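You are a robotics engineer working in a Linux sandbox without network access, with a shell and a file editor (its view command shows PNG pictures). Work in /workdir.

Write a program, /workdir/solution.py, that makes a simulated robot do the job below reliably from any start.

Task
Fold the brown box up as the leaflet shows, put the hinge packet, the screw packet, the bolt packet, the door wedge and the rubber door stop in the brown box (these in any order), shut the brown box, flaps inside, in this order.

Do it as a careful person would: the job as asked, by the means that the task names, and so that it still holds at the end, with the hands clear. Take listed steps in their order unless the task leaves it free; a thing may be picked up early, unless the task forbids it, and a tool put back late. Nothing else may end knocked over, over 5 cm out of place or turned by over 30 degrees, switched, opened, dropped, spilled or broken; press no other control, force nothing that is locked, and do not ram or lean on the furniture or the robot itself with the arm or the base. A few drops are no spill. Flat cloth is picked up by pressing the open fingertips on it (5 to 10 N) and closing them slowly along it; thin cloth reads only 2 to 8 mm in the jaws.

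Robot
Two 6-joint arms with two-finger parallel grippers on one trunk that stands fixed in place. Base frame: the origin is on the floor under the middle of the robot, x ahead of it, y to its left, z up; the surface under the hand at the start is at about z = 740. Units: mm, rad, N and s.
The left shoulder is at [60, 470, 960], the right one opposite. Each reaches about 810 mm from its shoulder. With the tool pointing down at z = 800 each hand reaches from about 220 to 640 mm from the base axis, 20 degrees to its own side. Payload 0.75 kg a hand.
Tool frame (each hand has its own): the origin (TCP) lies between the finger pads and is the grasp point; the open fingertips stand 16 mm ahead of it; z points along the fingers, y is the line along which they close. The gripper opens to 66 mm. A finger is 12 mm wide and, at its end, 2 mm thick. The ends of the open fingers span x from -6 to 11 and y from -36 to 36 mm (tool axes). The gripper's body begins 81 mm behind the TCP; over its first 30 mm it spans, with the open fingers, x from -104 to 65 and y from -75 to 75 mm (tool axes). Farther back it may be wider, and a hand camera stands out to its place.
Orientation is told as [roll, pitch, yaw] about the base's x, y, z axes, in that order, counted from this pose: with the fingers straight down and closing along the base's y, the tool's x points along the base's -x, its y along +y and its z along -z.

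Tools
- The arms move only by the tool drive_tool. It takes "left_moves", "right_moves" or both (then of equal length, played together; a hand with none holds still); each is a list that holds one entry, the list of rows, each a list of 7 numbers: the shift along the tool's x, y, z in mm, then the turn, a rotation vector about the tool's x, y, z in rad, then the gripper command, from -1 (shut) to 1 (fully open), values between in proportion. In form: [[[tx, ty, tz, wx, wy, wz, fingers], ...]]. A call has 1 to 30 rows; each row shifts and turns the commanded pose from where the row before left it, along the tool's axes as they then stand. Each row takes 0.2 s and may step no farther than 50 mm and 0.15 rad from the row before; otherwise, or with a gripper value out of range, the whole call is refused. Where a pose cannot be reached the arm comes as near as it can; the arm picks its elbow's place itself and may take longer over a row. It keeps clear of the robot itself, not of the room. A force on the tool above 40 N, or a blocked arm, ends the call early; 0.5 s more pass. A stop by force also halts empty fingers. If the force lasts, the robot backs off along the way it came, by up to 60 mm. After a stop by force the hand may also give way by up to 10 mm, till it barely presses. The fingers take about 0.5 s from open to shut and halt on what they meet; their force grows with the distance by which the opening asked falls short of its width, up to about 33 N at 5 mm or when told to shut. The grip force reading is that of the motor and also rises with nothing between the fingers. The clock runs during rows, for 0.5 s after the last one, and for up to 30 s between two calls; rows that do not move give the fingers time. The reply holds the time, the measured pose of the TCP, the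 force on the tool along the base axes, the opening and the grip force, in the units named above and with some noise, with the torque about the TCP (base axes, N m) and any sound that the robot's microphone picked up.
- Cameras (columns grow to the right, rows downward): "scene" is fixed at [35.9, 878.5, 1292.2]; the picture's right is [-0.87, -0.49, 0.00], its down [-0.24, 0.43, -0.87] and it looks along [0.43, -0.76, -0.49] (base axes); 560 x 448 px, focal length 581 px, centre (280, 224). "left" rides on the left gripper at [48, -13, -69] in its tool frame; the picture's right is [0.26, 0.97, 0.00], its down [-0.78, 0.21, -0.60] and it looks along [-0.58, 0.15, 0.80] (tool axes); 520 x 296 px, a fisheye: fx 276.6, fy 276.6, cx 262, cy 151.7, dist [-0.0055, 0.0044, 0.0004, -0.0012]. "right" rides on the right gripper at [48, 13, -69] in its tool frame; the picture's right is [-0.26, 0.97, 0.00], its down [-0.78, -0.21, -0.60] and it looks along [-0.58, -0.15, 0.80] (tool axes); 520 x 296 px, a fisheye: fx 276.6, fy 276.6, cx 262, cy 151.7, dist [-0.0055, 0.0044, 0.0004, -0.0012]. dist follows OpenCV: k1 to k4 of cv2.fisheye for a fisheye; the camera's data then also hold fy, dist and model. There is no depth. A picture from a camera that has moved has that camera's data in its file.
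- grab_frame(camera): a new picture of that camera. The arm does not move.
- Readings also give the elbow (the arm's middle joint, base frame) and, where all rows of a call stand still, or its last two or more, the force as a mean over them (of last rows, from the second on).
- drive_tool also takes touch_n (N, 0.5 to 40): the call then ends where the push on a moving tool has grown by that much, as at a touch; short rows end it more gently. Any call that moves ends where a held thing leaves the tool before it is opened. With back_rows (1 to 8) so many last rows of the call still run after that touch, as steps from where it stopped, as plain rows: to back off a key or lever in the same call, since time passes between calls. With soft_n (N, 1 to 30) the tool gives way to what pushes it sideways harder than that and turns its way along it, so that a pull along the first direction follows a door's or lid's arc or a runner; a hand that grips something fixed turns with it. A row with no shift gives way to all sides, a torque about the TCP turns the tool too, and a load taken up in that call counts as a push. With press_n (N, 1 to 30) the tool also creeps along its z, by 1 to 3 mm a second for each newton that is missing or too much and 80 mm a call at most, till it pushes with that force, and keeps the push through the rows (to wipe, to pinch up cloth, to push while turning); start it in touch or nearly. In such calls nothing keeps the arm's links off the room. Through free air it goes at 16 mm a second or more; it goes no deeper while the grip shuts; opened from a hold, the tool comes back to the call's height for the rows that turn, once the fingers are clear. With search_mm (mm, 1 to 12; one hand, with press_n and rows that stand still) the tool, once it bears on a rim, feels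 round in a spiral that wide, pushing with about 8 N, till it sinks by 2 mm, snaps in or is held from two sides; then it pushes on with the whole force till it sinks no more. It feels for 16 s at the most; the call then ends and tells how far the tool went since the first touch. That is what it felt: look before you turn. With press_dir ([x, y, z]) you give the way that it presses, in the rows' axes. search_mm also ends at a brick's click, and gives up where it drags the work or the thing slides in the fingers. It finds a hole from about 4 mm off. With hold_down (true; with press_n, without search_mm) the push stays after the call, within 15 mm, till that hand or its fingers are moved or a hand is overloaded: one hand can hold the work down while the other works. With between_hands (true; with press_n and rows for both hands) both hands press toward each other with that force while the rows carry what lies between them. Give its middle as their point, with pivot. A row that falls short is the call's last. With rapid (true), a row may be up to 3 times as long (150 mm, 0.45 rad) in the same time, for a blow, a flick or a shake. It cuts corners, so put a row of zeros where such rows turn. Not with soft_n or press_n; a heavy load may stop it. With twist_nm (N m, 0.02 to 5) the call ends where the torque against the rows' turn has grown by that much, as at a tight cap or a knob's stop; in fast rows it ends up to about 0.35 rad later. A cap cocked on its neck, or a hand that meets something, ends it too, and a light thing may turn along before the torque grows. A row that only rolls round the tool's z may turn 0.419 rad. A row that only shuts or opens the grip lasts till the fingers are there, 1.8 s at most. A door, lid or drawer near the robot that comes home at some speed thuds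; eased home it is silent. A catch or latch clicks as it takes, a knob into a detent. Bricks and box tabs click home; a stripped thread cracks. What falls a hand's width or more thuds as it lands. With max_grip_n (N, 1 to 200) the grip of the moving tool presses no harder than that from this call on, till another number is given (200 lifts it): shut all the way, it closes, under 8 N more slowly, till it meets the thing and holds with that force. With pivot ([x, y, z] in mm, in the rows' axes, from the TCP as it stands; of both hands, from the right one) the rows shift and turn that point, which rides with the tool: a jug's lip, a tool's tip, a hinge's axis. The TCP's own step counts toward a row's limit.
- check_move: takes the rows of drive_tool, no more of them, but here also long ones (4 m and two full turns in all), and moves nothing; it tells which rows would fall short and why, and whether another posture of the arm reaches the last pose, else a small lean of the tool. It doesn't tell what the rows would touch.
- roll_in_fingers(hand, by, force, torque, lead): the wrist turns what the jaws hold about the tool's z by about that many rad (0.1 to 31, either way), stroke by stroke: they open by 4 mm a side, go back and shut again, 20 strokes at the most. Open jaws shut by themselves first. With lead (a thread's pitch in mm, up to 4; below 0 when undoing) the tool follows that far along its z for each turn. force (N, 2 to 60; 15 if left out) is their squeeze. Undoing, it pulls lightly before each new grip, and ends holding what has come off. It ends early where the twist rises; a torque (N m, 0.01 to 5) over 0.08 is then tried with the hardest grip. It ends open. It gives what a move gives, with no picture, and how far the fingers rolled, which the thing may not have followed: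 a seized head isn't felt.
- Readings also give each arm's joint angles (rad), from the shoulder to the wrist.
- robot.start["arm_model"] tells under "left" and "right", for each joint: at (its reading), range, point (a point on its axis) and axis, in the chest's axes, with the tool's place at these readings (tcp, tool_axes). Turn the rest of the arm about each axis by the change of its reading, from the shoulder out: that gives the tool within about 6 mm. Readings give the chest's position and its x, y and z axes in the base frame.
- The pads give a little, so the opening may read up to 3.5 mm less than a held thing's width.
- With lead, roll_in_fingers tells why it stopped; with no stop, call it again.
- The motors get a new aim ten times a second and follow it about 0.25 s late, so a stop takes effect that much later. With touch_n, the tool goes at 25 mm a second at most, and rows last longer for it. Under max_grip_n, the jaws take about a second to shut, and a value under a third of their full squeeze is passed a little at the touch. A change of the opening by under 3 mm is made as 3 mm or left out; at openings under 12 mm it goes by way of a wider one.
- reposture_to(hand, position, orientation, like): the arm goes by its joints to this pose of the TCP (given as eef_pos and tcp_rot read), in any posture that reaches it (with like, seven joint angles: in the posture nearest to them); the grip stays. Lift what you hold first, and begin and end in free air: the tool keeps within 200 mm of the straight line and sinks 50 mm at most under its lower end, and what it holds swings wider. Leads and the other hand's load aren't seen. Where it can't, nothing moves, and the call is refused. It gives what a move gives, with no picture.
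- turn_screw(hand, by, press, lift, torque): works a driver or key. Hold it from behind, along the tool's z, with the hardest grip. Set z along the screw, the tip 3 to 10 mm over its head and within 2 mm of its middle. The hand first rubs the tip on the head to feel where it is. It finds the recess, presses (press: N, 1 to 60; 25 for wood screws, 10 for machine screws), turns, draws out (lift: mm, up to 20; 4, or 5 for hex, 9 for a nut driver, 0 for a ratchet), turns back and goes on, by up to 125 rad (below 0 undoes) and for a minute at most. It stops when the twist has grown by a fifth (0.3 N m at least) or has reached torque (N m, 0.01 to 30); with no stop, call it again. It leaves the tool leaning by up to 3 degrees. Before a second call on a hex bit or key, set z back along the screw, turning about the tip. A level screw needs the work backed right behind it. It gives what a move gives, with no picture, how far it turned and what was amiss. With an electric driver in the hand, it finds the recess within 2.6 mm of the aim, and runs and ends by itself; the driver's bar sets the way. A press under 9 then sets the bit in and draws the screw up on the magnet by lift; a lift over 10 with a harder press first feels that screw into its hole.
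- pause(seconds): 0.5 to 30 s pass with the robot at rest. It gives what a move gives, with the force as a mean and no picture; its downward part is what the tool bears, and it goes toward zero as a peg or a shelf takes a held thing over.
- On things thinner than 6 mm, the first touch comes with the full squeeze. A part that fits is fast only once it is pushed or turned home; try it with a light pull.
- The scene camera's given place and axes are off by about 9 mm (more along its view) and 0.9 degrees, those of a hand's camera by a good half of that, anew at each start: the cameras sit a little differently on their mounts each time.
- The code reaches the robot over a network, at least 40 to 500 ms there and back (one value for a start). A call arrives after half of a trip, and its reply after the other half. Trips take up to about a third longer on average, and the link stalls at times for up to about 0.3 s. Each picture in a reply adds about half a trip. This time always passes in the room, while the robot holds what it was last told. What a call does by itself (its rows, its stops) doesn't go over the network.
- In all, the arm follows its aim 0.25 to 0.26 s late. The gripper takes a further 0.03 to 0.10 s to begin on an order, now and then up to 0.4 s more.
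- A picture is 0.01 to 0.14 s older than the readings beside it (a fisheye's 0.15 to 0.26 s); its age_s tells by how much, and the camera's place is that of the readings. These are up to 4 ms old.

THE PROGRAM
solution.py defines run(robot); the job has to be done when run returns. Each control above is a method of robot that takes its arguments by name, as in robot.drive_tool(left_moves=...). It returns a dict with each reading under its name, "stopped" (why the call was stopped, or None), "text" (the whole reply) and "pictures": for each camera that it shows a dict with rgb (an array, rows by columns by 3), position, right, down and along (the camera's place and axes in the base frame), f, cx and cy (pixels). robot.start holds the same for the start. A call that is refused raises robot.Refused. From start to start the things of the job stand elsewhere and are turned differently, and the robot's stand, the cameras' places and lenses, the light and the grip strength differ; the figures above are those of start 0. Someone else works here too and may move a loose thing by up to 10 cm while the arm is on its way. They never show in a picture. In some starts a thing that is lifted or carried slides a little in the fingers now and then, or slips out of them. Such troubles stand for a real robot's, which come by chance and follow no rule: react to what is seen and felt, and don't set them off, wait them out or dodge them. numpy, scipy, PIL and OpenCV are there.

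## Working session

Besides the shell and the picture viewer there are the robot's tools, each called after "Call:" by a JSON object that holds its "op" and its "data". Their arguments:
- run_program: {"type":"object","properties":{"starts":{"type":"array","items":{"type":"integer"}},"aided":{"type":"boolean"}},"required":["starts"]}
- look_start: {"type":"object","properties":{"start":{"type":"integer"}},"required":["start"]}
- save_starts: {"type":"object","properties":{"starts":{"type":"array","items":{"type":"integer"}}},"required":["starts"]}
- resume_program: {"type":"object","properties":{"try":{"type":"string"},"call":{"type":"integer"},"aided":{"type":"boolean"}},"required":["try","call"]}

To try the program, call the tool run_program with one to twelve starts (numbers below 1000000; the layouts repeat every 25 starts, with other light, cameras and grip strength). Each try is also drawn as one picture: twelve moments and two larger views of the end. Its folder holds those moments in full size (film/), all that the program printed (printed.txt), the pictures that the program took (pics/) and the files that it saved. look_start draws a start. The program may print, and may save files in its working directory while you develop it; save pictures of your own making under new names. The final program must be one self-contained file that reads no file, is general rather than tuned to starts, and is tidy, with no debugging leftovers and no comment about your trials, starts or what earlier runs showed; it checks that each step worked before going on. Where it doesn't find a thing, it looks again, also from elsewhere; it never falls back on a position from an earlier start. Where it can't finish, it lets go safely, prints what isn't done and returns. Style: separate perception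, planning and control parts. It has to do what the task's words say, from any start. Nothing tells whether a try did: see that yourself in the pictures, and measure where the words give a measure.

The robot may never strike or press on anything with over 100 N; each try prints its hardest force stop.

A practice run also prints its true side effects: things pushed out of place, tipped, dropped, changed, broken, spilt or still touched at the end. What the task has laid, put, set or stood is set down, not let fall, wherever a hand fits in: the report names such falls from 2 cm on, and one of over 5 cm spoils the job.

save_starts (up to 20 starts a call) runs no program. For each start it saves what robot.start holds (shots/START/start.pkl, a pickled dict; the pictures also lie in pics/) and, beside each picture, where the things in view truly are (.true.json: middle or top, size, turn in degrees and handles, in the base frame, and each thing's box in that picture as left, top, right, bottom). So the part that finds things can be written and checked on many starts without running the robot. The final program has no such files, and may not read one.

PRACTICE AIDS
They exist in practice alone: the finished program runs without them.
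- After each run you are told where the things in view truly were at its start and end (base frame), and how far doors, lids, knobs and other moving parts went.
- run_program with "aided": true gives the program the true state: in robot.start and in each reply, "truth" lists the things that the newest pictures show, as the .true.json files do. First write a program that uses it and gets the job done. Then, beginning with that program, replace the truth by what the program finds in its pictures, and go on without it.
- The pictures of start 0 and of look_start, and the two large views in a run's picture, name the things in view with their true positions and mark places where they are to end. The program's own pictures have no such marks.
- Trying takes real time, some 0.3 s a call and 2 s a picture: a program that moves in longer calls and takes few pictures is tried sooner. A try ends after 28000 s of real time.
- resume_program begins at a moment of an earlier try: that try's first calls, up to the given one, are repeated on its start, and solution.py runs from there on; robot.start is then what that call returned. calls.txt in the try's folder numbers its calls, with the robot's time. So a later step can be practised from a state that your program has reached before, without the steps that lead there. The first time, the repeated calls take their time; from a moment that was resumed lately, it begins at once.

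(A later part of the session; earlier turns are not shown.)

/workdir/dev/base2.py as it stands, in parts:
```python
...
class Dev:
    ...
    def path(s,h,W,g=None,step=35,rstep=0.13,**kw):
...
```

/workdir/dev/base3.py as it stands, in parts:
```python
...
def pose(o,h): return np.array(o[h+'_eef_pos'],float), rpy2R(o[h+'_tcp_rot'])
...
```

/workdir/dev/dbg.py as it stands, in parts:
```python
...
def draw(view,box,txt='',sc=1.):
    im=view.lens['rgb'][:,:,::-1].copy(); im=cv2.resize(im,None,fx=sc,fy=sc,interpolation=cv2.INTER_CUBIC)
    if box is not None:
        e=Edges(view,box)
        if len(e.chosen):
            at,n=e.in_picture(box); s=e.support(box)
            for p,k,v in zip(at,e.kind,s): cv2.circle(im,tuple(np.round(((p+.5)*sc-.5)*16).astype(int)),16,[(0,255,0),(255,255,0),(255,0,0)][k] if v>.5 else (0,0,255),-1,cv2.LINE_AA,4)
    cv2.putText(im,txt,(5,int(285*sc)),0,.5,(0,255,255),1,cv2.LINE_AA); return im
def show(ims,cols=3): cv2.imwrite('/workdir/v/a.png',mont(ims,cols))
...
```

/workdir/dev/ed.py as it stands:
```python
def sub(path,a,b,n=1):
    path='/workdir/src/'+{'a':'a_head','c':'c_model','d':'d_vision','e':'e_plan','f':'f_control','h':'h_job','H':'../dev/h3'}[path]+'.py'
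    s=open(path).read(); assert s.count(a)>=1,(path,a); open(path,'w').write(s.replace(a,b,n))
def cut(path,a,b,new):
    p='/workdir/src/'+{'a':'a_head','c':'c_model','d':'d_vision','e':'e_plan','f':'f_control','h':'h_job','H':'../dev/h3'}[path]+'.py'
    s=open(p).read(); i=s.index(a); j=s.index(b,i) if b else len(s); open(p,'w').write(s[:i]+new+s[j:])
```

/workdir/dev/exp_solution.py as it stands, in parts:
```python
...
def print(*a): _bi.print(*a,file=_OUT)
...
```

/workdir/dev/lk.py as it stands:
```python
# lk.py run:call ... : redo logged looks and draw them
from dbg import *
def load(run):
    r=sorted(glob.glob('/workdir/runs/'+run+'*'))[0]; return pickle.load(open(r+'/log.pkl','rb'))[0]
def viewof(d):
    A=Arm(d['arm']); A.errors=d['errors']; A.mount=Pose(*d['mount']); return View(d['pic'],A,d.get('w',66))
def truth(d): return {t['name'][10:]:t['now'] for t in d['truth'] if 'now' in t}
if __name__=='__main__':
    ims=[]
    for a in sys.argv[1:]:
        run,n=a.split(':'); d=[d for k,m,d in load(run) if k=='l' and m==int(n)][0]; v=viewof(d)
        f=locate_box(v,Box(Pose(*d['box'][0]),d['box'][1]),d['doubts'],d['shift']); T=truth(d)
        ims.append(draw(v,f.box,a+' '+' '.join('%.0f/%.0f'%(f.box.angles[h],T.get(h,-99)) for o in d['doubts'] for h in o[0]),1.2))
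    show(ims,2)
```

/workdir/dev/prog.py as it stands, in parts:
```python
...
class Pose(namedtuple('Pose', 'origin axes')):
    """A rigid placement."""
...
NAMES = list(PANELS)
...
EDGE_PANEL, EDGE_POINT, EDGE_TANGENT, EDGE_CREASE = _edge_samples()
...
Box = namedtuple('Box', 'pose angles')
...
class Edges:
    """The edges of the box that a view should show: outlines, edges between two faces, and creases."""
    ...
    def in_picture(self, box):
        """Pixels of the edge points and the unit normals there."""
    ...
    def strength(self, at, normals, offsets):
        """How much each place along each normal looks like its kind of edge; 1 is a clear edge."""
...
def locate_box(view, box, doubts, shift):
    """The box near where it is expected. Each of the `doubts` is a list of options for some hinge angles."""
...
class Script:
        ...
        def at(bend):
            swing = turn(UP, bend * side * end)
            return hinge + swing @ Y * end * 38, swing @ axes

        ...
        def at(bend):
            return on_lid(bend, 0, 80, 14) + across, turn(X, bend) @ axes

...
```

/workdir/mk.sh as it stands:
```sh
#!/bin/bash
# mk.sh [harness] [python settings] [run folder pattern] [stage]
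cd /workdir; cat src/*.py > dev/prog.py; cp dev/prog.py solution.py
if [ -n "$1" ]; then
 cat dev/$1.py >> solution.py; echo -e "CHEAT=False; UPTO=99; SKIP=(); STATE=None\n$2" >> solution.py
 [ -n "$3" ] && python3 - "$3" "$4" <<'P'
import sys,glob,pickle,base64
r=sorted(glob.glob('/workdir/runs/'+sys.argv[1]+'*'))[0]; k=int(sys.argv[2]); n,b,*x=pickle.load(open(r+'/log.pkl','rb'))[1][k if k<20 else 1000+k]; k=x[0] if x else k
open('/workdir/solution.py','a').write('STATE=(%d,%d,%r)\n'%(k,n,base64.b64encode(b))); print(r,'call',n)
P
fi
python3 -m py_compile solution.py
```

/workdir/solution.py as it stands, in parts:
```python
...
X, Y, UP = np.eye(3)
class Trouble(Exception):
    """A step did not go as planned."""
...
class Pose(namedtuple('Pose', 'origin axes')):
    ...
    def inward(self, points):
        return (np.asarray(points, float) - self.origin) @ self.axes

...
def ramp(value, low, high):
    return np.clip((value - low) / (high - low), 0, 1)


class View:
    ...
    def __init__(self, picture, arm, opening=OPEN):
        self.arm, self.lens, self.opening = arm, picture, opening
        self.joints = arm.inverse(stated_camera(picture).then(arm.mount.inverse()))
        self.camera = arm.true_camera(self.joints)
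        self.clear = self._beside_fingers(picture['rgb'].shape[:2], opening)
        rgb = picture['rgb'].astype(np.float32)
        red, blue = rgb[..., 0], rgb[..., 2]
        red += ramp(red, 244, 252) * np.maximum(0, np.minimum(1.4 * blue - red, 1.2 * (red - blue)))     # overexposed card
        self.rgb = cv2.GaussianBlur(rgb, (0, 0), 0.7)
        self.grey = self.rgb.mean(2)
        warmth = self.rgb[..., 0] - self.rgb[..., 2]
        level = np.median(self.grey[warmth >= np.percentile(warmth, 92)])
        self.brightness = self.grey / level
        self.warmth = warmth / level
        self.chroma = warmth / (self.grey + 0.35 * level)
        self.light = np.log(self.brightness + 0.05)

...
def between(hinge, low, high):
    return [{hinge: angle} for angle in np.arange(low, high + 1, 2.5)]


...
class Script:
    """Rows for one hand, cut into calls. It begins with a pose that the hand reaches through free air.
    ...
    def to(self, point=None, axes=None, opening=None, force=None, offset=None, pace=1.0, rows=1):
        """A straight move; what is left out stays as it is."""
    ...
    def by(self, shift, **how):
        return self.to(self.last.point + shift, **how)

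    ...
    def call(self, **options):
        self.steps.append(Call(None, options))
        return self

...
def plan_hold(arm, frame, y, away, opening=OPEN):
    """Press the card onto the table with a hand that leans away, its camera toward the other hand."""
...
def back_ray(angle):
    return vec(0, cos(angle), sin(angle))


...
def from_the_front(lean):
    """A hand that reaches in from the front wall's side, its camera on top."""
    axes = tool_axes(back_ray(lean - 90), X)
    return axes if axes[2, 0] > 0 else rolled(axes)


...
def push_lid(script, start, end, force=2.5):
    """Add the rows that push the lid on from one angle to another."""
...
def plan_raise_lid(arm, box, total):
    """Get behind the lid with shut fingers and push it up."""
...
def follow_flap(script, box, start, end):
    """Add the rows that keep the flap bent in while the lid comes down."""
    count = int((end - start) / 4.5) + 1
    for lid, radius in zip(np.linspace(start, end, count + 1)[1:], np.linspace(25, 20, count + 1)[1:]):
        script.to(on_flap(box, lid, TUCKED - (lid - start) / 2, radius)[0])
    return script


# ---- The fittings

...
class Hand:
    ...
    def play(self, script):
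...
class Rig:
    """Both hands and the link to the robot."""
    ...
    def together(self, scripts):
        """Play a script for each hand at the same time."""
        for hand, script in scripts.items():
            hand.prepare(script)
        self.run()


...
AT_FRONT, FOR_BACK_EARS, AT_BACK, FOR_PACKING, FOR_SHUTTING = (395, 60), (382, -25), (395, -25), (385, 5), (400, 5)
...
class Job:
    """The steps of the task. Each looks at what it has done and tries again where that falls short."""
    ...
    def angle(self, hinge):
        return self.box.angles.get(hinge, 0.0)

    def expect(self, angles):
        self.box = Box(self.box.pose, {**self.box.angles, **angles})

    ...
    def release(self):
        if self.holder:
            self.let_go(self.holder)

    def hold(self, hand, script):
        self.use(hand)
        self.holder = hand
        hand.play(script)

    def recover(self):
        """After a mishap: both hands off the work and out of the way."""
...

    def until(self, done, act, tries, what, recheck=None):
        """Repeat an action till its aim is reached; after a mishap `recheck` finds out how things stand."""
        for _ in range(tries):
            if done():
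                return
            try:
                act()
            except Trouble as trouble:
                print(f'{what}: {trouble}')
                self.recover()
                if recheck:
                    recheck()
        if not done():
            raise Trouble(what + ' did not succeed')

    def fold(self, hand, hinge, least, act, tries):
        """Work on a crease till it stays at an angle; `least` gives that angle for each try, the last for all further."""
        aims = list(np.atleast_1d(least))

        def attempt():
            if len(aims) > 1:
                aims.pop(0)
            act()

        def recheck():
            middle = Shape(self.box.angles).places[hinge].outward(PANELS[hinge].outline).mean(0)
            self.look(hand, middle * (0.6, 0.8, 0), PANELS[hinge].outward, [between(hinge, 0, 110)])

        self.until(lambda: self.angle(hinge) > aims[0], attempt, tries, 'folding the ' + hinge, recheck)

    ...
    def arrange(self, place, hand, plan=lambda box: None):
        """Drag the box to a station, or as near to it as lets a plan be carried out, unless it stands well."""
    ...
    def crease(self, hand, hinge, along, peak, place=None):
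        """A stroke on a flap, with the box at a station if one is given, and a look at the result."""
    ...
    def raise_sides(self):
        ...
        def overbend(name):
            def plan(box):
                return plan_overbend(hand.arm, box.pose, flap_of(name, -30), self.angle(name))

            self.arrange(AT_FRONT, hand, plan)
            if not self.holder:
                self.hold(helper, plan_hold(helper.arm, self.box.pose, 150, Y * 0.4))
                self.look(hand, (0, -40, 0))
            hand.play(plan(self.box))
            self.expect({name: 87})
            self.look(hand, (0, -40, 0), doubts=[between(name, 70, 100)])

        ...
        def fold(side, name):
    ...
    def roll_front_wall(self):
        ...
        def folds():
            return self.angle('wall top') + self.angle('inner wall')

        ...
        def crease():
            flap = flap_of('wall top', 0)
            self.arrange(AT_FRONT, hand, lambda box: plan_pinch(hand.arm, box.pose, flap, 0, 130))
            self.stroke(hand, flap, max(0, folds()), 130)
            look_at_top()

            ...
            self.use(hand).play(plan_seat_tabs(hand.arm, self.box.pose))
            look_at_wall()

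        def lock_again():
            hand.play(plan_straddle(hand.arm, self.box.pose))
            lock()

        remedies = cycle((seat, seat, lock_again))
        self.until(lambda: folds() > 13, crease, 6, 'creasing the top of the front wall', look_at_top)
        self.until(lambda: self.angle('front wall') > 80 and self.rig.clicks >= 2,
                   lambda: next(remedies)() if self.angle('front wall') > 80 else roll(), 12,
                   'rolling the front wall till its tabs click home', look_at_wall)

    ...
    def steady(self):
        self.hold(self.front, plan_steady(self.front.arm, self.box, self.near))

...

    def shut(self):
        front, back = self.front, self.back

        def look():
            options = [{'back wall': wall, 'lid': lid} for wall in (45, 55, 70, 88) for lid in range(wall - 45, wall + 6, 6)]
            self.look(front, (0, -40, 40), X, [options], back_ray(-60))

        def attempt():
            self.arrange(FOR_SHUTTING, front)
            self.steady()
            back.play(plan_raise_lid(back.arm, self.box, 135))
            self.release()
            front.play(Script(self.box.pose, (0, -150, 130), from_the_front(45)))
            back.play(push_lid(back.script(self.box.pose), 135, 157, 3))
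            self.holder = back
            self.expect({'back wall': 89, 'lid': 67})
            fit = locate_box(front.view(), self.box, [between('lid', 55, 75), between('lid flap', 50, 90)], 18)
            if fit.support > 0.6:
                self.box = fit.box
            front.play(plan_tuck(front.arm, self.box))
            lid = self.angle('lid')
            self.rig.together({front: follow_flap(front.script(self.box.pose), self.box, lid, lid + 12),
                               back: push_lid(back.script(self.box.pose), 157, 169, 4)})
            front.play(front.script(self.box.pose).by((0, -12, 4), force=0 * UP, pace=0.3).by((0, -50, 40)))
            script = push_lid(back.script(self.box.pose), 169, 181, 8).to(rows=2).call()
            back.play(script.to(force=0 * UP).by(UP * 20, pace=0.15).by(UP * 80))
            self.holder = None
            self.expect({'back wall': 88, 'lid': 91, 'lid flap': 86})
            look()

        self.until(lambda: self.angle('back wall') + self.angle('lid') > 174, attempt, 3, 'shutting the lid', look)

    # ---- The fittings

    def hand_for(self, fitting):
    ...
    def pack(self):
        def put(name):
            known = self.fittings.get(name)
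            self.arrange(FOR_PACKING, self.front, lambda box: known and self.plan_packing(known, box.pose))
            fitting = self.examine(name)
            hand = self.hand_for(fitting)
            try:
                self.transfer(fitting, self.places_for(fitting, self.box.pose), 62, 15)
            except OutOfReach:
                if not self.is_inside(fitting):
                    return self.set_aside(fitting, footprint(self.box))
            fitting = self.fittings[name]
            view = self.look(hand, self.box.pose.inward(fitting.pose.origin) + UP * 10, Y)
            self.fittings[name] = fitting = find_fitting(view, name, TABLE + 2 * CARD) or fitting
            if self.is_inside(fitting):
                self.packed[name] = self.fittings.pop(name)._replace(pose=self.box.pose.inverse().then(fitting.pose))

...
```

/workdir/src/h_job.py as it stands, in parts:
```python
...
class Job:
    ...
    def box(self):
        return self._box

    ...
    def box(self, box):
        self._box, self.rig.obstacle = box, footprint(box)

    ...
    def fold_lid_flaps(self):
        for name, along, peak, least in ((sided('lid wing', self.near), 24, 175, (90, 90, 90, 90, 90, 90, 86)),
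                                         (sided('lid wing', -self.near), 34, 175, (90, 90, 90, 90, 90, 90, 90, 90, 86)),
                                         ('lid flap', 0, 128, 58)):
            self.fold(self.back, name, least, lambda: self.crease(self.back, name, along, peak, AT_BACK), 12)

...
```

```bash
cd /workdir; ./mk.sh; cd dev; python3 lk.py 063_start5:449 063_start13:527 063_start4:576 063_start21:537 066:329 063_start0:504; for s in 5 13; do grep "== 7" -A42 ../runs/063_start$s/out.txt | cut -c1-120; done
```

```text
== 7 raise the back wall and the lid call 352 t 882.0 real 1519 cpu 109
367 r 401,-7,-0 d[ 3. -8.] -1 s0.85/186 iw 90/95
376 l 403,-8,-1 d[ 4. -7.] -0 s0.88/141 iw 90/95
387 l 405,-7,-1 d[ 3. -8.] -0 s0.88/137 iw 91/95 *bw 20/20
400 r 405,-9,-1 d[ 3. -6.] 0 s0.90/113 iw 91/95 *bw 37/37 *lid 4/5
== 8 put the fittings in the box call 400 t 965.0 real 1675 cpu 118
405 hinge  337,441,92 [ 7.7 -5.7] 0  0.36
417 r 404,-9,-1 d[ 4. -6.] 0 s0.88/74 iw 91/95
417 hinge  345,-26,90 [ 3.8 -7.1] -1  0.52
422 bolt p 700,266,-15 [ 6.4 -9.3] 1  0.5
431 bolt p 602,318,165 [ 7.6 -9.6] 0  0.46
436 bolt p 497,297,-15 [ 6.8 -6.8] 0  0.37
449 r 389,-10,-5 d[  2. -37.] -0 s0.67/59 iw 91/95 bw 36/25
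449 bolt p 401,-22,89 [ 3.3 -6.8] 0  0.52
454 r 387,-27,-1 d[ 5. -6.] -1 s0.77/102 iw 91/96
457 screw  455,408,89 [ 7.2 -6.8] 0  0.62
463 screw  350,448,89 [ 6.7 -6. ] 0  0.66
468 screw  455,410,88 [ 6.8 -7.1] 0  0.58
473 screw  351,447,88 [ 6.6 -5.7] 0  0.58
478 screw  458,412,88 [ 7.4 -7.4] 0  0.58
483 screw  350,444,88 [ 7.5 -6. ] 0  0.58
FAILED 486 Trouble('packing the screw packet did not succeed')

== 7 raise the back wall and the lid call 411 t 1019.3 real 1642 cpu 115
422 l 404,7,-180 d[-4. -6.] -1 s0.95/202 iw 91/95
433 r 408,9,-178 d[-4. -5.] -1 s0.93/156 
444 r 410,10,-178 d[-4. -5.] -1 s0.95/92 *bw 19/19
457 l 409,12,-178 d[-3. -7.] -1 s0.92/109 *bw 41/37 *lid 0/5
== 8 put the fittings in the box call 457 t 1109.3 real 1809 cpu 123
459 hinge  382,370,12 [ 0.8 -5.2] -1  0.45
471 l 409,12,-178 d[-3. -7.] -1 s0.88/77 bw 41/37
471 hinge  349,34,-87 [-2.5 -4.9] -2  0.52
473 bolt p 290,334,-114 [-0.  -3.1] 0  0.28
482 l 409,12,-178 d[-3. -7.] -1 s0.86/73 bw 40/37
482 bolt p 404,30,93 [-3.3 -6.9] -1  0.52
484 screw  484,345,81 [  2.  -10.4] 0  0.6
498 l 409,12,-178 d[-3. -7.] -1 s0.87/72 bw 40/37
501 door w 440,-422,-0 [-12.5  -6.5] -2  0.28
512 l 409,12,-178 d[-3. -7.] -1 s0.86/72 bw 40/37
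512 door w 441,-35,0 [-4.8 -7.1] 0  0.71
517 rubber 320,-442,-146 [-9.8 -2.7] 36  0.37
527 l 407,15,-176 d[ -3. -15.] -2 s0.63/54 iw 91/95 bw 39/24
527 rubber 358,-35,-143 [-3.5 -8.7] -54  0.39
== 9 shut the box call 527 t 1252.5 real 1999 cpu 130
546 l 407,4,-177 d[-4. -4.] -1 s0.89/73 *lid 66/65 *fl 59/59 rlw 101/96 lbe 86/90
FAILED 546 UFuncTypeError(<ufunc 'multiply'>, (dtype('<U14'), dtype('float64'), None))
  File "solution.py", line 1308, in write
    point, _ = on_flap(box, lid, rest, 25)
               ~~~~~~~^^^^^^^^^^^^^^^^^^^^
  File "solution.py", line 1300, in on_flap
    return on_lid(wall, lid, LID) + radius * back_ray(wall + lid + flap) - CARD * normal, normal
           ~~~~~~^^^^^^^^^^^^^^^^
  File "solution.py", line 1223, in on_lid
    return vec(0, END_Y, CARD) + WALL * back_ray(wall) + along * back_ray(wall + lid) + above * back_ray(wall + lid + 90
                                                         ~~~~~~^~~~~~~~~~~~~~~~~~~~~~
```

View /workdir/v/a.png

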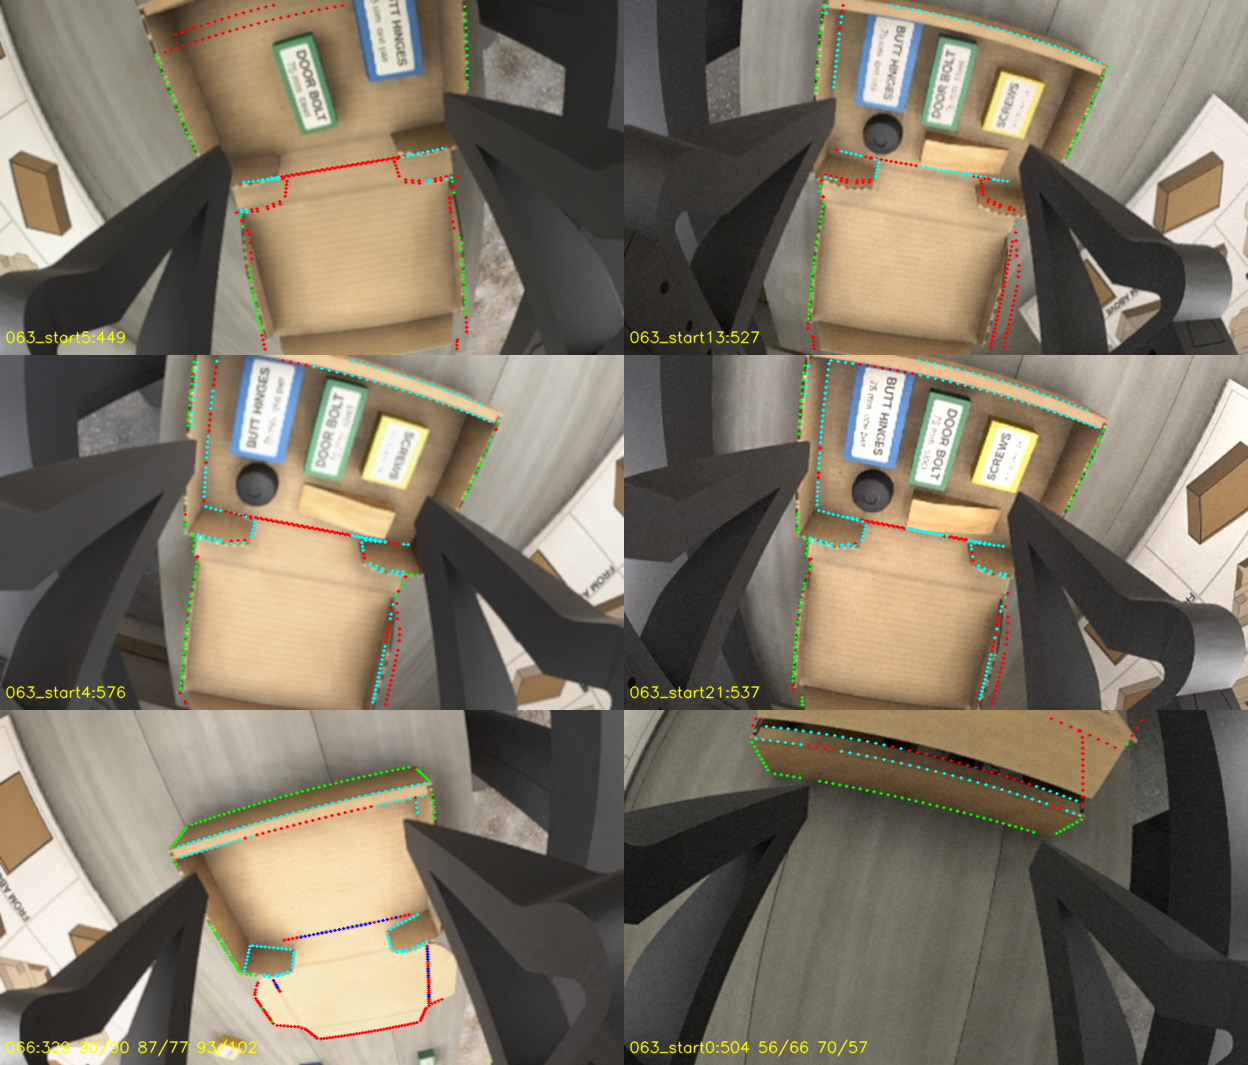

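```bash
cd /workdir/dev; cat > t1.py <<'E'
from lk import *
ims=[]
for n in (329,338):
    d=[d for k,m,d in load('066') if k=='l' and m==n][0]; v=viewof(d)
    f=locate_box(v,Box(Pose(*d['box'][0]),d['box'][1]),d['doubts'],d['shift']); print(f.box.pose.origin,f.support,f.count,{k:round(x) for k,x in f.box.angles.items()}); print(truth(d))
    e=Edges(v,f.box); at,nn=e.in_picture(f.box); m=(EDGE_PANEL[e.chosen]==NAMES.index('lid flap'))&(e.kind==0)
    print(e.strength(at,nn,np.arange(-4,5.))[m].mean(0))
    i=np.flatnonzero(m)[len(np.flatnonzero(m))//2]; print([v.lens['rgb'][int(at[i,1])+k,int(at[i,0])].tolist() for k in range(-4,5)])
    ims.append(draw(v,f.box,'',3)[450:880,300:1250])
show(ims,1)
E
python3 t1.py
```

```text
[406.07 -42.5  737.95] 0.45239048419576694 74.64442989230155 {'left side': 90, 'right side': 89, 'left back ear': 70, 'left front ear': 86, 'right back ear': 69, 'right front ear': 86, 'front wall': 90, 'wall top': 87, 'inner wall': 93}
{'wall top': 77.3, 'inner wall': 101.7, 'front wall': 89.6, 'left front ear': 89.6, 'right front ear': 89.6, 'left side': 89.1, 'right side': 89.0, 'left back ear': 69.3, 'lid flap': 0.0}
[0.01 0.01 0.06 0.19 0.31 0.26 0.08 0.   0.  ]
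[[245, 233, 193], [244, 231, 193], [245, 232, 194], [245, 232, 196], [240, 227, 195], [229, 215, 188], [215, 202, 181], [211, 200, 182], [210, 200, 184]]
[406.38 -42.63 738.49] 0.832110087615419 138.13027454415956 {'left side': 90, 'right side': 89, 'left back ear': 69, 'left front ear': 86, 'right back ear': 69, 'right front ear': 86, 'front wall': 89, 'wall top': 88, 'inner wall': 93}
{'wall top': 88.2, 'front wall': 89.4, 'inner wall': 90.9, 'left front ear': 89.6, 'right front ear': 89.6, 'left side': 89.2, 'right side': 89.2, 'left back ear': 69.3, 'lid flap': 0.0}
[0.01 0.01 0.13 0.71 1.06 0.71 0.21 0.03 0.  ]
[[250, 239, 202], [250, 238, 202], [251, 238, 202], [252, 239, 203], [250, 236, 203], [235, 221, 195], [223, 211, 189], [220, 210, 189], [220, 211, 191]]
```

View /workdir/v/a.png

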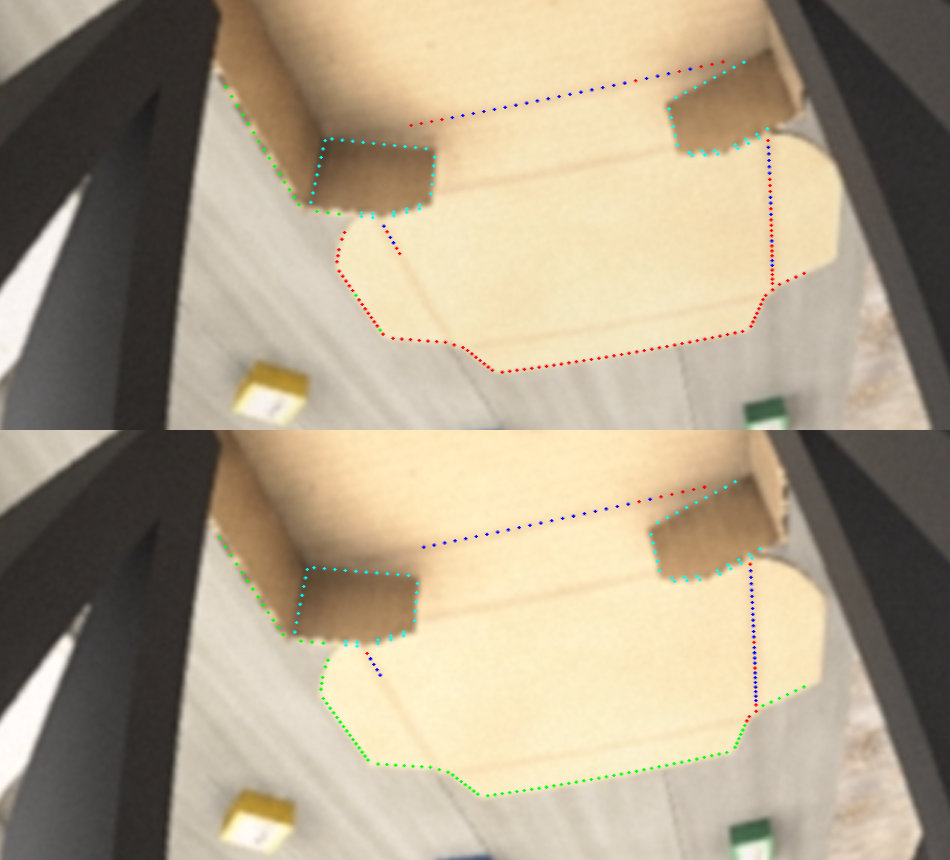

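```bash
cd /workdir; python3 - <<'E'
import sys; sys.path.insert(0,'dev')
from ed import *
sub('d','''        red += ramp(red, 244, 252) * np.maximum(0, np.minimum(1.4 * blue - red, 1.2 * (red - blue)))     # overexposed card
''','''        overexposed = ramp(red - max(240, np.percentile(red, 98)), -11, -3)
        red += overexposed * np.maximum(0, np.minimum(1.4 * blue - red, 1.2 * (red - blue)))
''')
cut('h','    def until(','    def fold(','''    def attempt(self, act, what, recheck=None):
        """Try an action; after a mishap `recheck` finds out how things stand."""
        try:
            act()
        except Trouble as trouble:
            print(f'{what}: {trouble}')
            self.recover()
            if recheck:
                recheck()

    def until(self, done, act, tries, what, recheck=None):
        """Repeat an action till its aim is reached."""
        for _ in range(tries):
            if done():
                return
            self.attempt(act, what, recheck)
        if not done():
            raise Trouble(what + ' did not succeed')

''')
sub('h','''        def attempt():
            if len(aims) > 1:''','''        def next_try():
            if len(aims) > 1:''')
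sub('h',"aims[0], attempt, tries","aims[0], next_try, tries")
sub('h','''            self.arrange(AT_FRONT, hand, plan)
            self.hold(helper, plan_hold(helper.arm, self.box.pose, 35''','''            if self.angle('front wall') < 15:
                crease()
            self.arrange(AT_FRONT, hand, plan)
            self.hold(helper, plan_hold(helper.arm, self.box.pose, 35''')
sub('h','''        self.until(lambda: folds() > 13, crease, 6, 'creasing the top of the front wall', look_at_top)
''','''        for _ in range(2):
            self.attempt(crease, 'creasing the top of the front wall', look_at_top)
''')
sub('h',"view = self.look(hand, self.box.pose.inward(fitting.pose.origin) + UP * 10, Y)",
 "view = self.look(hand, self.box.pose.inward(fitting.pose.origin) + UP * 10, Y, [between('back wall', 15, 45)])")
cut('h','    def shut(','    # ---- The fittings','''    def shut(self):
        front, back = self.front, self.back

        def look():
            options = [{'back wall': wall, 'lid': lid} for wall in (45, 55, 70, 88) for lid in range(wall - 45, wall + 6, 6)]
            self.look(front, (0, -40, 40), X, [options], back_ray(-60))

        def close():
            self.arrange(FOR_SHUTTING, front)
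            self.steady()
            back.play(plan_raise_lid(back.arm, self.box, 135))
            self.release()
            front.play(Script(self.box.pose, (0, -150, 130), from_the_front(45)))
            back.play(push_lid(back.script(self.box.pose), 135, 157, 3))
            self.holder = back
            self.expect({'back wall': 90, 'lid': 66})
            view = self.view(front, self.box.pose, (0, -65, 60), from_the_front(55), 230, both_rolls=False)
            fit = locate_box(view, self.box, [between('lid', 58, 74), between('lid flap', 45, 90)], 18)
            if fit.support > 0.6:
                self.box = fit.box
            front.play(plan_tuck(front.arm, self.box))
            lid = self.angle('lid')
            self.rig.together({front: follow_flap(front.script(self.box.pose), self.box, lid, lid + 12),
                               back: push_lid(back.script(self.box.pose), 157, 169, 4)})
            front.play(front.script(self.box.pose).by((0, -12, 4), force=0 * UP, pace=0.3).by((0, -50, 40)))
            script = push_lid(back.script(self.box.pose), 169, 181, 8).to(rows=2).call()
            back.play(script.to(force=0 * UP).by(UP * 20, pace=0.15).by(UP * 80))
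            self.holder = None
            self.expect({'back wall': 88, 'lid': 91, 'lid flap': 86})
            look()

        self.until(lambda: self.angle('back wall') + self.angle('lid') > 174, close, 3, 'shutting the lid', look)

''')
E
cat > dev/x5.py <<'E'
_rl=plan_tuck
def plan_tuck(*a):
    s=_rl(*a); Rig.ROWS=3; return s
_steps=Job.steps
def exp(job):
    u=job.until; job.until=lambda d,a,t,*r:u(d,a,1,*r); job.shut()
Job.steps=lambda job:_steps(job)[:9]+[('exp',lambda:exp(job))]
E
./mk.sh h3 "CHEAT=True; SPY={9:LIDS}" 063_start13 9; cat dev/x5.py >> solution.py
cat > dev/rl.py <<'E'
# rl.py glob : redo all logged looks, print the doubtful ones
from lk import *
from multiprocessing import Pool
def one(r):
    out=[]
    for k,n,d in pickle.load(open(r+'/log.pkl','rb'))[0]:
        if k!='l': continue
        v=viewof(d); f=locate_box(v,Box(Pose(*d['box'][0]),d['box'][1]),d['doubts'],d['shift']); T=truth(d); o=Pose(*d['fit'][0])
        out.append((r[14:],n,f.support,f.count,np.linalg.norm(f.box.pose.origin[:2]-o.origin[:2]),{h:(round(f.box.angles[h]),round(d['fit'][1][h]),round(T[h])) for x in d['doubts'] for h in x[0] if h in T}))
    return out
if __name__=='__main__':
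    with Pool(int(sys.argv[2]) if len(sys.argv)>2 else 1) as p: R=sum(p.map(one,sorted(glob.glob('/workdir/runs/'+sys.argv[1]+'*')),1),[])
    for r in R:
        if r[2]<0.74 or r[4]>2 or any(abs(a-t)>7 for a,b,t in r[5].values()): print(r[0],r[1],'s%.2f/%d moved %.1f'%r[2:5],r[5])
    print(len(R),np.mean([r[2] for r in R]))
E
cd dev; (OMP_NUM_THREADS=1 python3 rl.py 063_ 1 > /tmp/rl.txt 2>&1 &)
```

```text
/workdir/runs/063_start13 call 527
```

Call:
{"op": "resume_program", "data": {"try": "063_start13", "call": 527, "aided": true}}

```text
start 13: the program ran to its end; ended at 1329 s after 76 calls; force stops 2, the hardest at 42 N; side effects: none; picture: runs/067_start13/film.png
truly, at the start (base frame, mm): brown box middle [402.0, 59.0, 741.0], turned -169.0 degrees; hinge packet middle [383.0, 365.0, 749.0], turned 11.0 degrees; brown box inside top [402.0, 57.0, 743.0], turned -169.0 degrees; screw packet middle [486.0, 335.0, 750.0], turned 81.0 degrees; bolt packet middle [290.0, 331.0, 749.0], turned 65.0 degrees; door wedge middle [427.0, -327.0, 750.0], turned 44.0 degrees; rubber door stop middle [310.0, -445.0, 750.0], turned 70.0 degrees; brown box inner wall middle [372.0, 216.0, 741.0], turned to -0.0 degrees (shut 90.0, open 0.0); brown box wall top middle [377.0, 189.0, 741.0], turned to -0.0 degrees (shut 90.0, open 0.0); brown box front wall middle [382.0, 163.0, 741.0], turned to -0.0 degrees (shut 90.0, open 0.0); brown box left front ear middle [510.0, 188.0, 741.0], turned to -0.0 degrees (shut 90.0, open 0.0); brown box right front ear middle [253.0, 140.0, 741.0], turned to -0.0 degrees (shut 90.0, open 0.0); brown box right back ear middle [293.0, -69.0, 741.0], turned to 0.0 degrees (shut 90.0, open 0.0); brown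 box left side middle [530.0, 83.0, 741.0], turned to 0.0 degrees (shut 90.0, open 0.0); brown box right side middle [273.0, 34.0, 741.0], turned to 0.0 degrees (shut 90.0, open 0.0); brown box right lid wing middle [322.0, -170.0, 741.0], turned to 0.0 degrees (shut 90.0, open 0.0)
truly, at the end (base frame, mm): brown box middle [411.0, -5.0, 741.0], turned -178.0 degrees; brown box inside top [411.0, -6.0, 743.0], turned -178.0 degrees; brown box wall top middle [409.0, 74.0, 790.0], turned to 84.5 degrees (shut 90.0, open 0.0); brown box right back ear middle [334.0, -86.0, 766.0], turned to 89.4 degrees (shut 90.0, open 0.0); brown box lid flap middle [409.0, 65.0, 787.0], turned to 90.8 degrees (shut 90.0, open 0.0); brown box front wall middle [409.0, 77.0, 766.0], turned to 89.4 degrees (shut 90.0, open 0.0); brown box back wall middle [414.0, -87.0, 766.0], turned to 86.9 degrees (shut 90.0, open 0.0); brown box inner wall middle [409.0, 70.0, 767.0], turned to 94.6 degrees (shut 90.0, open 0.0); brown box lid middle [412.0, -13.0, 798.0], turned to 86.6 degrees (shut 90.0, open 0.0); brown box right lid wing middle [312.0, -11.0, 780.0], turned to 96.4 degrees (shut 90.0, open 0.0)
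truly, parts that move: brown box inner wall turns from 90 (shut) to 0 (open) degrees: -0 at the start, -0 to 109.5 on the way, 94.6 at the end; brown box wall top turns from 90 (shut) to 0 (open) degrees: -0 at the start, -0.1 to 97 on the way, 84.5 at the end; brown box front wall turns from 90 (shut) to 0 (open) degrees: -0 at the start, -0.2 to 90.6 on the way, 89.4 at the end; brown box left front ear turns from 90 (shut) to 0 (open) degrees: -0 at the start, -28.6 to 161.7 on the way, 89.6 at the end; brown box right front ear turns from 90 (shut) to 0 (open) degrees: -0 at the start, -30.7 to 165.6 on the way, 89.6 at the end; brown box right back ear turns from 90 (shut) to 0 (open) degrees: 0 at the start, -31 to 162.8 on the way, 89.4 at the end; brown box left side turns from 90 (shut) to 0 (open) degrees: 0 at the start, 0 to 149.6 on the way, 88.9 at the end; brown box right side turns from 90 (shut) to 0 (open) degrees: 0 at the start, 0 to 150.1 on the way, 89.5 at the end
```

```bash
cd /workdir/dev; cat > lj.sh <<'E'
#!/bin/bash
cd /workdir/dev; python3 lg.py "$@" | paste -sd' ' | sed 's/ \([0-9]\{3\} [rl ]\)/\n\1/g; s/  */ /g'
E
chmod +x lj.sh; ./lj.sh 067 527 700 lrm; cat ../runs/067*/out.txt; cat /tmp/rl.txt
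```

```text
528 l [123 -28 71] [93 -28 71] z[-0 45] F[-1 1 3] w30.0 g0 -> 404,0,741 y-178 t0 bw23.7 fl71.0
530 l [123 -28 67] [93 -27 67] z[0 44] F[3 -4 2] w30.0 g0 -> 404,0,741 y-178 t0 bw23.7 fl71.0
532 l [122 -25 69] [92 -25 69] z[0 45] F[2 -3 3] w30.0 g0 -> 404,0,741 y-178 t0 bw23.7 fl71.0
534 l [107 -23 36] [105 -23 36] z[-0 45] F[3 -5 4] w1.9 g25 -> 403,0,741 y-178 t0 bw24.2 fl71.0
536 l [107 -23 35] [105 -23 35] z[-0 45] F[2 -4 14] w1.9 g24 -> 403,0,741 y-178 t0 bw24.2 fl71.0
538 r [0 295 46] [0 295 46] z[-0 -46] F[1 0 4] w0.0 g20 -> 403,0,741 y-178 t0 fl71.0 lid4.4 rlw96.4
540 r [-3 17 119] [-3 17 119] z[-1 -35] F[6 6 2] w0.0 g19 -> 403,0,741 y-178 t0 lid40.8 fl71.0 rlw96.4 llw97.6
542 l [123 -49 98] [87 -49 97] z[0 45] F[-3 5 -5] w36.2 g0 -> 403,1,741 y-178 t0 lid41.1 fl56.0 rlw96.4 llw97.6 bw90.5
544 l [31 -149 131] [-35 -149 130] z[0 46] F[-0 1 -4] w65.9 g0 -> 403,1,741 y-178 t0 lid41.2 fl56.0 llw97.6 rlw96.4 bw90.5
546 r [-2 -4 87] [-2 -4 87] z[-0 -28] F[6 6 2] w0.0 g20 -> 403,1,741 y-178 t0 lid65.4 fl56.1 llw97.6 bw90.5 rlw96.4
548 l [11 -147 164] [-55 -147 163] z[-0 56] F[5 -1 2] w65.9 g0 -> 403,1,741 y-178 t0 lid65.5 fl56.1 llw97.6 bw90.5 rlw96.4
550 look [408.3 4.6 739.3] -177 {'lid flap': 56, 'lid': 64}
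551 l [30 -134 141] [-36 -133 138] z[2 43] F[1 -1 -3] w65.9 g0 -> 403,1,741 y-178 t0 lid65.7 fl56.1 llw97.6 bw90.5 rlw96.4
553 l [32 -105 110] [-34 -105 110] z[-0 36] F[5 -4 1] w65.9 g0 -> 403,1,741 y-178 t0 lid65.7 fl56.1 llw97.6 bw90.5 rlw96.4
555 l [31 -95 102] [-35 -96 102] z[-0 36] F[5 -4 1] w65.9 g0 -> 403,1,741 y-178 t0 lid65.8 fl56.1 llw97.6 bw90.5 rlw96.4
557 l [33 -82 101] [-33 -83 101] z[-0 35] F[4 -4 1] w65.9 g0 -> 403,1,741 y-178 t0 lid65.8 fl56.1 llw97.6 bw90.5 rlw96.4
559 l [34 -75 94] [-32 -76 94] z[-0 35] F[4 -6 2] w65.9 g0 -> 403,1,741 y-178 t0 fl73.8 lid66.0 llw97.6 bw90.5 rlw96.4
561 l [37 -66 90] [-29 -66 90] z[0 35] F[4 -8 2] w65.9 g0 -> 403,0,741 y-178 t0 fl94.0 lid72.8 llw97.5 bw84.9
563 l [37 -59 88] [-29 -59 88] z[-0 35] F[4 -10 1] w65.9 g0 -> 403,0,741 y-178 t0 fl115.6 lid72.9 llw97.5 bw84.9
565 l [42 -61 66] [-24 -60 67] z[0 36] F[-2 -1 3] w65.9 g0 r [-4 -5 64] [-4 -5 64] z[-1 -26] F[5 7 3] w0.0 g20 -> 408,-9,741 y-178 t0 lid85.6 fl91.4 llw97.0 bw87.1
567 l [35 -83 65] [-31 -84 64] z[0 35] F[-4 4 -5] w65.9 g0 -> 408,-9,741 y-178 t0 lid85.9 fl91.2 llw97.0 bw87.0
569 l [34 -134 104] [-32 -134 104] z[0 35] F[-5 4 -3] w65.9 g0 -> 408,-9,741 y-178 t0 lid85.9 fl91.2 llw97.0 bw87.0 rlw96.4
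571 r [-6 -12 59] [-6 -12 59] z[-1 -27] F[9 10 19] w0.0 g20 -> 410,-6,741 y-178 t0 lid84.9 fl94.3 llw97.0 bw90.6 rlw96.4
573 r [-6 -12 59] [-6 -12 59] z[-1 -27] F[9 10 19] w0.0 g20 -> 410,-6,741 y-178 t0 lid84.9 fl94.3 llw97.0 bw90.6 rlw96.4
575 r [-7 -13 59] [-7 -13 59] z[-1 -27] F[-2 -2 -0] w0.0 g20 -> 411,-5,741 y-178 t0 lid85.0 fl94.1 llw97.0 bw90.4 rlw96.4
577 r [-5 -11 69] [-5 -11 69] z[-1 -27] F[-2 -1 -4] w0.0 g20 -> 411,-5,741 y-178 t0 lid86.6 fl90.8 llw97.0 bw86.9 rlw96.4
579 r [-4 -10 147] [-4 -10 147] z[-1 -27] F[0 1 -3] w0.0 g20 -> 411,-5,741 y-178 t0 lid86.6 fl90.8 llw97.0 rlw96.4
581 r [-24 76 193] [-24 122 176] z[-3 -20] F[-8 -5 0] w49.1 g0 -> 411,-5,741 y-178 t0 fl90.8 lid86.6 bw86.9
583 r [-14 179 218] [-13 243 203] z[-4 -13] F[-7 -4 -0] w65.9 g0 -> 411,-5,741 y-178 t0 fl90.8 lid86.6 rlw96.4
585 r [23 280 230] [25 345 222] z[-3 -6] F[-6 -2 1] w65.9 g0 -> 411,-5,741 y-178 t0 fl90.8 lid86.6 rlw96.4
587 r [83 367 231] [86 433 231] z[-1 -0] F[-6 -1 1] w65.9 g0 -> 411,-5,741 y-178 t0 fl90.8 lid86.6 rlw96.4
589 l [17 -94 174] [-49 -93 173] z[1 34] F[2 -3 -1] w65.9 g0 -> 411,-5,741 y-178 t0 fl90.8 lid86.6 llw97.0 rlw96.4
591 l [7 -79 219] [-59 -79 219] z[-0 30] F[5 -5 -1] w65.9 g0 -> 411,-5,741 y-178 t0 fl90.8 lid86.6 llw97.0
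593 look [417.6 -10.2 739.6] -177 {'back wall': 90, 'lid': 75}
594 l [11 -169 217] [-51 -150 227] z[-1 24] F[-6 4 -1] w65.9 g0 -> 411,-5,741 y-178 t0 fl90.8 lid86.6 llw97.0
596 l [12 -244 218] [-40 -207 232] z[-2 19] F[-5 4 0] w65.9 g0 -> 411,-5,741 y-178 t0 fl90.8 lid86.6 llw97.0 rlw96.4
598 l [19 -318 220] [-18 -265 234] z[-2 13] F[-5 3 1] w65.9 g0 -> 411,-5,741 y-178 t0 fl90.8 lid86.6 llw97.0 rlw96.4
600 l [32 -385 223] [14 -322 231] z[-1 7] F[-5 3 0] w65.9 g0 -> 411,-5,741 y-178 t0 fl90.8 bw86.9 lid86.6
602 l [52 -446 226] [54 -380 226] z[0 1] F[-5 3 1] w65.9 g0 -> 411,-5,741 y-178 t0 fl90.8 bw86.9
start 20:10:54
== 9 exp call 527 t None real 0 cpu 3
550 l 408,5,-177 d[-5. -4.] -1 s0.79/78 *lid 64/66 *fl 56/56 rlw 101/96 lbe 86/90
593 l 418,-10,-177 d[-7.  5.] -1 s0.35/16 *bw 90/? *lid 75/87 fl 86/91
== end call 603 t 1329.1 real 195 cpu 7 rows 184
063_start0 250 s1.00/98 moved 0.0 {'front wall': (0, 0, 0), 'wall top': (11, 11, 20), 'inner wall': (2, 2, 3)}
063_start0 271 s0.98/200 moved 0.0 {'front wall': (90, 90, 90), 'wall top': (89, 89, 77), 'inner wall': (93, 93, 102)}
063_start0 504 s0.71/52 moved 0.0 {'lid': (56, 56, 66), 'lid flap': (70, 70, 57)}
063_start13 283 s1.00/95 moved 0.0 {'front wall': (0, 0, 0), 'wall top': (10, 10, 18), 'inner wall': (3, 3, 5)}
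063_start13 305 s0.97/177 moved 0.0 {'front wall': (90, 90, 90), 'wall top': (87, 87, 76), 'inner wall': (93, 93, 103)}
063_start13 527 s0.63/54 moved 0.0 {}
063_start16 230 s0.57/55 moved 0.0 {'front wall': (1, 1, 0), 'wall top': (14, 14, 14), 'inner wall': (2, 2, -1)}
063_start16 304 s0.99/187 moved 0.0 {'front wall': (51, 51, 50), 'wall top': (43, 43, 30), 'inner wall': (29, 29, 41)}
063_start16 331 s1.00/185 moved 0.0 {'front wall': (50, 50, 50), 'wall top': (42, 42, 31), 'inner wall': (31, 31, 41)}
063_start16 361 s0.98/177 moved 0.0 {'front wall': (51, 51, 50), 'wall top': (57, 57, 32), 'inner wall': (71, 71, 46)}
063_start16 392 s0.99/184 moved 0.0 {'front wall': (51, 51, 51), 'wall top': (39, 39, 30), 'inner wall': (61, 61, 68)}
063_start16 417 s0.99/184 moved 0.0 {'front wall': (52, 52, 52), 'wall top': (40, 40, 33), 'inner wall': (63, 63, 72)}
063_start16 443 s0.99/184 moved 0.0 {'front wall': (47, 47, 47), 'wall top': (52, 52, 31), 'inner wall': (38, 38, 63)}
063_start16 478 s0.99/160 moved 0.0 {'front wall': (52, 52, 52), 'wall top': (47, 47, 34), 'inner wall': (60, 60, 72)}
063_start16 509 s0.99/181 moved 0.0 {'front wall': (53, 53, 52), 'wall top': (39, 39, 30), 'inner wall': (63, 63, 72)}
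063_start16 534 s1.00/184 moved 0.0 {'front wall': (48, 48, 47), 'wall top': (49, 49, 32), 'inner wall': (39, 39, 64)}
063_start16 560 s0.98/162 moved 0.0 {'front wall': (53, 53, 52), 'wall top': (44, 44, 32), 'inner wall': (59, 59, 73)}
063_start17 250 s1.00/104 moved 0.0 {'front wall': (0, 0, 0), 'wall top': (12, 12, 10), 'inner wall': (3, 4, 17)}
063_start17 273 s0.97/196 moved 0.0 {'front wall': (90, 90, 90), 'wall top': (88, 88, 76), 'inner wall': (93, 93, 103)}
063_start18 132 s0.71/140 moved 0.0 {'right side': (74, 74, 72)}
063_start18 196 s0.74/108 moved 0.0 {}
063_start18 266 s0.74/147 moved 0.0 {}
063_start18 310 s0.98/184 moved 0.0 {'front wall': (50, 50, 50), 'wall top': (39, 39, 28), 'inner wall': (50, 50, 59)}
063_start18 333 s0.98/180 moved 0.0 {'front wall': (52, 52, 51), 'wall top': (46, 46, 26), 'inner wall': (71, 71, 56)}
063_start18 362 s0.91/165 moved 0.0 {'front wall': (51, 51, 52), 'wall top': (39, 39, 22), 'inner wall': (62, 62, 79)}
063_start18 389 s0.98/170 moved 0.0 {'front wall': (48, 48, 48), 'wall top': (48, 48, 23), 'inner wall': (39, 39, 68)}
063_start18 414 s0.96/149 moved 0.0 {'front wall': (52, 52, 52), 'wall top': (49, 49, 23), 'inner wall': (62, 62, 81)}
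063_start18 444 s0.98/183 moved 0.0 {'front wall': (51, 51, 51), 'wall top': (41, 41, 19), 'inner wall': (61, 61, 81)}
063_start18 470 s0.88/173 moved 0.0 {'front wall': (49, 49, 48), 'wall top': (35, 35, 22), 'inner wall': (15, 15, 74)}
063_start18 500 s0.96/181 moved 0.0 {'front wall': (49, 49, 48), 'wall top': (46, 46, 23), 'inner wall': (39, 39, 71)}
063_start18 524 s0.98/185 moved 0.0 {'front wall': (48, 48, 48), 'wall top': (49, 49, 22), 'inner wall': (38, 38, 70)}
063_start18 555 s0.90/150 moved 0.0 {'front wall': (51, 51, 52), 'wall top': (50, 50, 20), 'inner wall': (62, 62, 81)}
063_start18 581 s0.04/5 moved 0.0 {'front wall': (-1, -1, 90), 'wall top': (13, 13, 29), 'inner wall': (1, 1, 130)}
063_start2 270 s0.71/117 moved 0.0 {}
063_start2 287 s0.95/155 moved 0.2 {'front wall': (51, 51, 51), 'wall top': (32, 32, 17), 'inner wall': (13, 13, 27)}
063_start2 299 s0.54/52 moved 0.1 {}
063_start2 314 s0.96/157 moved 0.0 {'front wall': (51, 51, 52), 'wall top': (43, 36, 24), 'inner wall': (48, 59, 67)}
063_start2 319 s0.67/86 moved 0.0 {}
063_start2 339 s0.01/2 moved 0.1 {'front wall': (0, 0, 90), 'wall top': (14, 14, 34), 'inner wall': (1, 1, 125)}
063_start2 343 s0.02/1 moved 0.0 {'front wall': (20, 20, 90), 'wall top': (50, 50, 35), 'inner wall': (50, 50, 124)}
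063_start2 347 s0.39/54 moved 17.6 {'front wall': (20, 0, 52), 'wall top': (14, 14, 34), 'inner wall': (1, 1, 76)}
063_start2 352 s0.00/0 moved 0.0 {}
063_start2 366 s0.62/88 moved 0.2 {}
063_start2 384 s0.94/152 moved 0.8 {'front wall': (47, 48, 48), 'wall top': (48, 47, 26), 'inner wall': (61, 60, 67)}
063_start2 396 s0.64/88 moved 0.0 {}
063_start2 415 s0.00/0 moved 0.0 {'front wall': (0, 0, 90), 'wall top': (14, 14, 33), 'inner wall': (1, 1, 127)}
063_start2 433 s0.56/62 moved 0.1 {'front wall': (2, 1, 51), 'wall top': (24, 24, 24), 'inner wall': (6, 6, 72)}
063_start2 438 s0.04/3 moved 0.8 {}
063_start2 451 s0.61/87 moved 0.8 {}
063_start2 469 s0.91/144 moved 0.1 {'front wall': (47, 47, 48), 'wall top': (48, 48, 25), 'inner wall': (62, 62, 68)}
063_start2 480 s0.69/84 moved 0.1 {}
063_start2 498 s0.97/156 moved 0.4 {'front wall': (49, 49, 49), 'wall top': (50, 45, 24), 'inner wall': (38, 49, 70)}
063_start2 503 s0.68/88 moved 0.3 {}
063_start2 521 s0.95/152 moved 0.3 {'front wall': (47, 48, 48), 'wall top': (50, 50, 23), 'inner wall': (38, 37, 68)}
063_start2 532 s0.69/86 moved 0.1 {}
063_start2 553 s0.98/156 moved 2.0 {'front wall': (50, 53, 51), 'wall top': (42, 54, 21), 'inner wall': (39, 68, 60)}
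063_start21 267 s1.00/98 moved 0.0 {'front wall': (1, 1, 0), 'wall top': (11, 11, 20), 'inner wall': (3, 3, 6)}
063_start21 289 s0.97/189 moved 0.0 {'front wall': (90, 90, 90), 'wall top': (88, 88, 77), 'inner wall': (93, 93, 102)}
063_start21 537 s0.70/58 moved 0.0 {}
063_start4 260 s0.88/84 moved 0.2 {'front wall': (0, 0, 0), 'wall top': (13, 11, 21), 'inner wall': (4, 3, 7)}
063_start4 265 s0.73/137 moved 0.8 {}
063_start4 282 s0.97/198 moved 0.0 {'front wall': (90, 90, 90), 'wall top': (87, 87, 70), 'inner wall': (93, 93, 108)}
063_start4 287 s0.98/197 moved 0.0 {'front wall': (90, 90, 90), 'wall top': (88, 88, 70), 'inner wall': (93, 93, 108)}
063_start4 291 s0.98/196 moved 0.0 {'front wall': (90, 90, 90), 'wall top': (88, 88, 70), 'inner wall': (93, 93, 108)}
063_start4 301 s0.98/196 moved 0.1 {'front wall': (90, 90, 90), 'wall top': (88, 88, 76), 'inner wall': (93, 93, 103)}
063_start4 576 s0.61/52 moved 0.1 {}
063_start5 231 s1.00/95 moved 0.0 {'front wall': (1, 1, 0), 'wall top': (4, 4, 13), 'inner wall': (4, 4, 1)}
063_start5 252 s0.80/160 moved 0.0 {'front wall': (90, 90, 90), 'wall top': (86, 86, 74), 'inner wall': (93, 93, 105)}
063_start5 326 s0.92/123 moved 0.0 {'right lid wing': (109, 109, 98)}
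063_start5 449 s0.67/59 moved 0.0 {}
063_start7 278 s1.00/198 moved 0.0 {'front wall': (90, 90, 90), 'wall top': (88, 88, 76), 'inner wall': (93, 93, 103)}
063_start7 371 s0.92/139 moved 0.0 {'left lid wing': (115, 115, 98)}
063_start7 579 s0.70/57 moved 0.0 {}
487 0.8926175645691651
```

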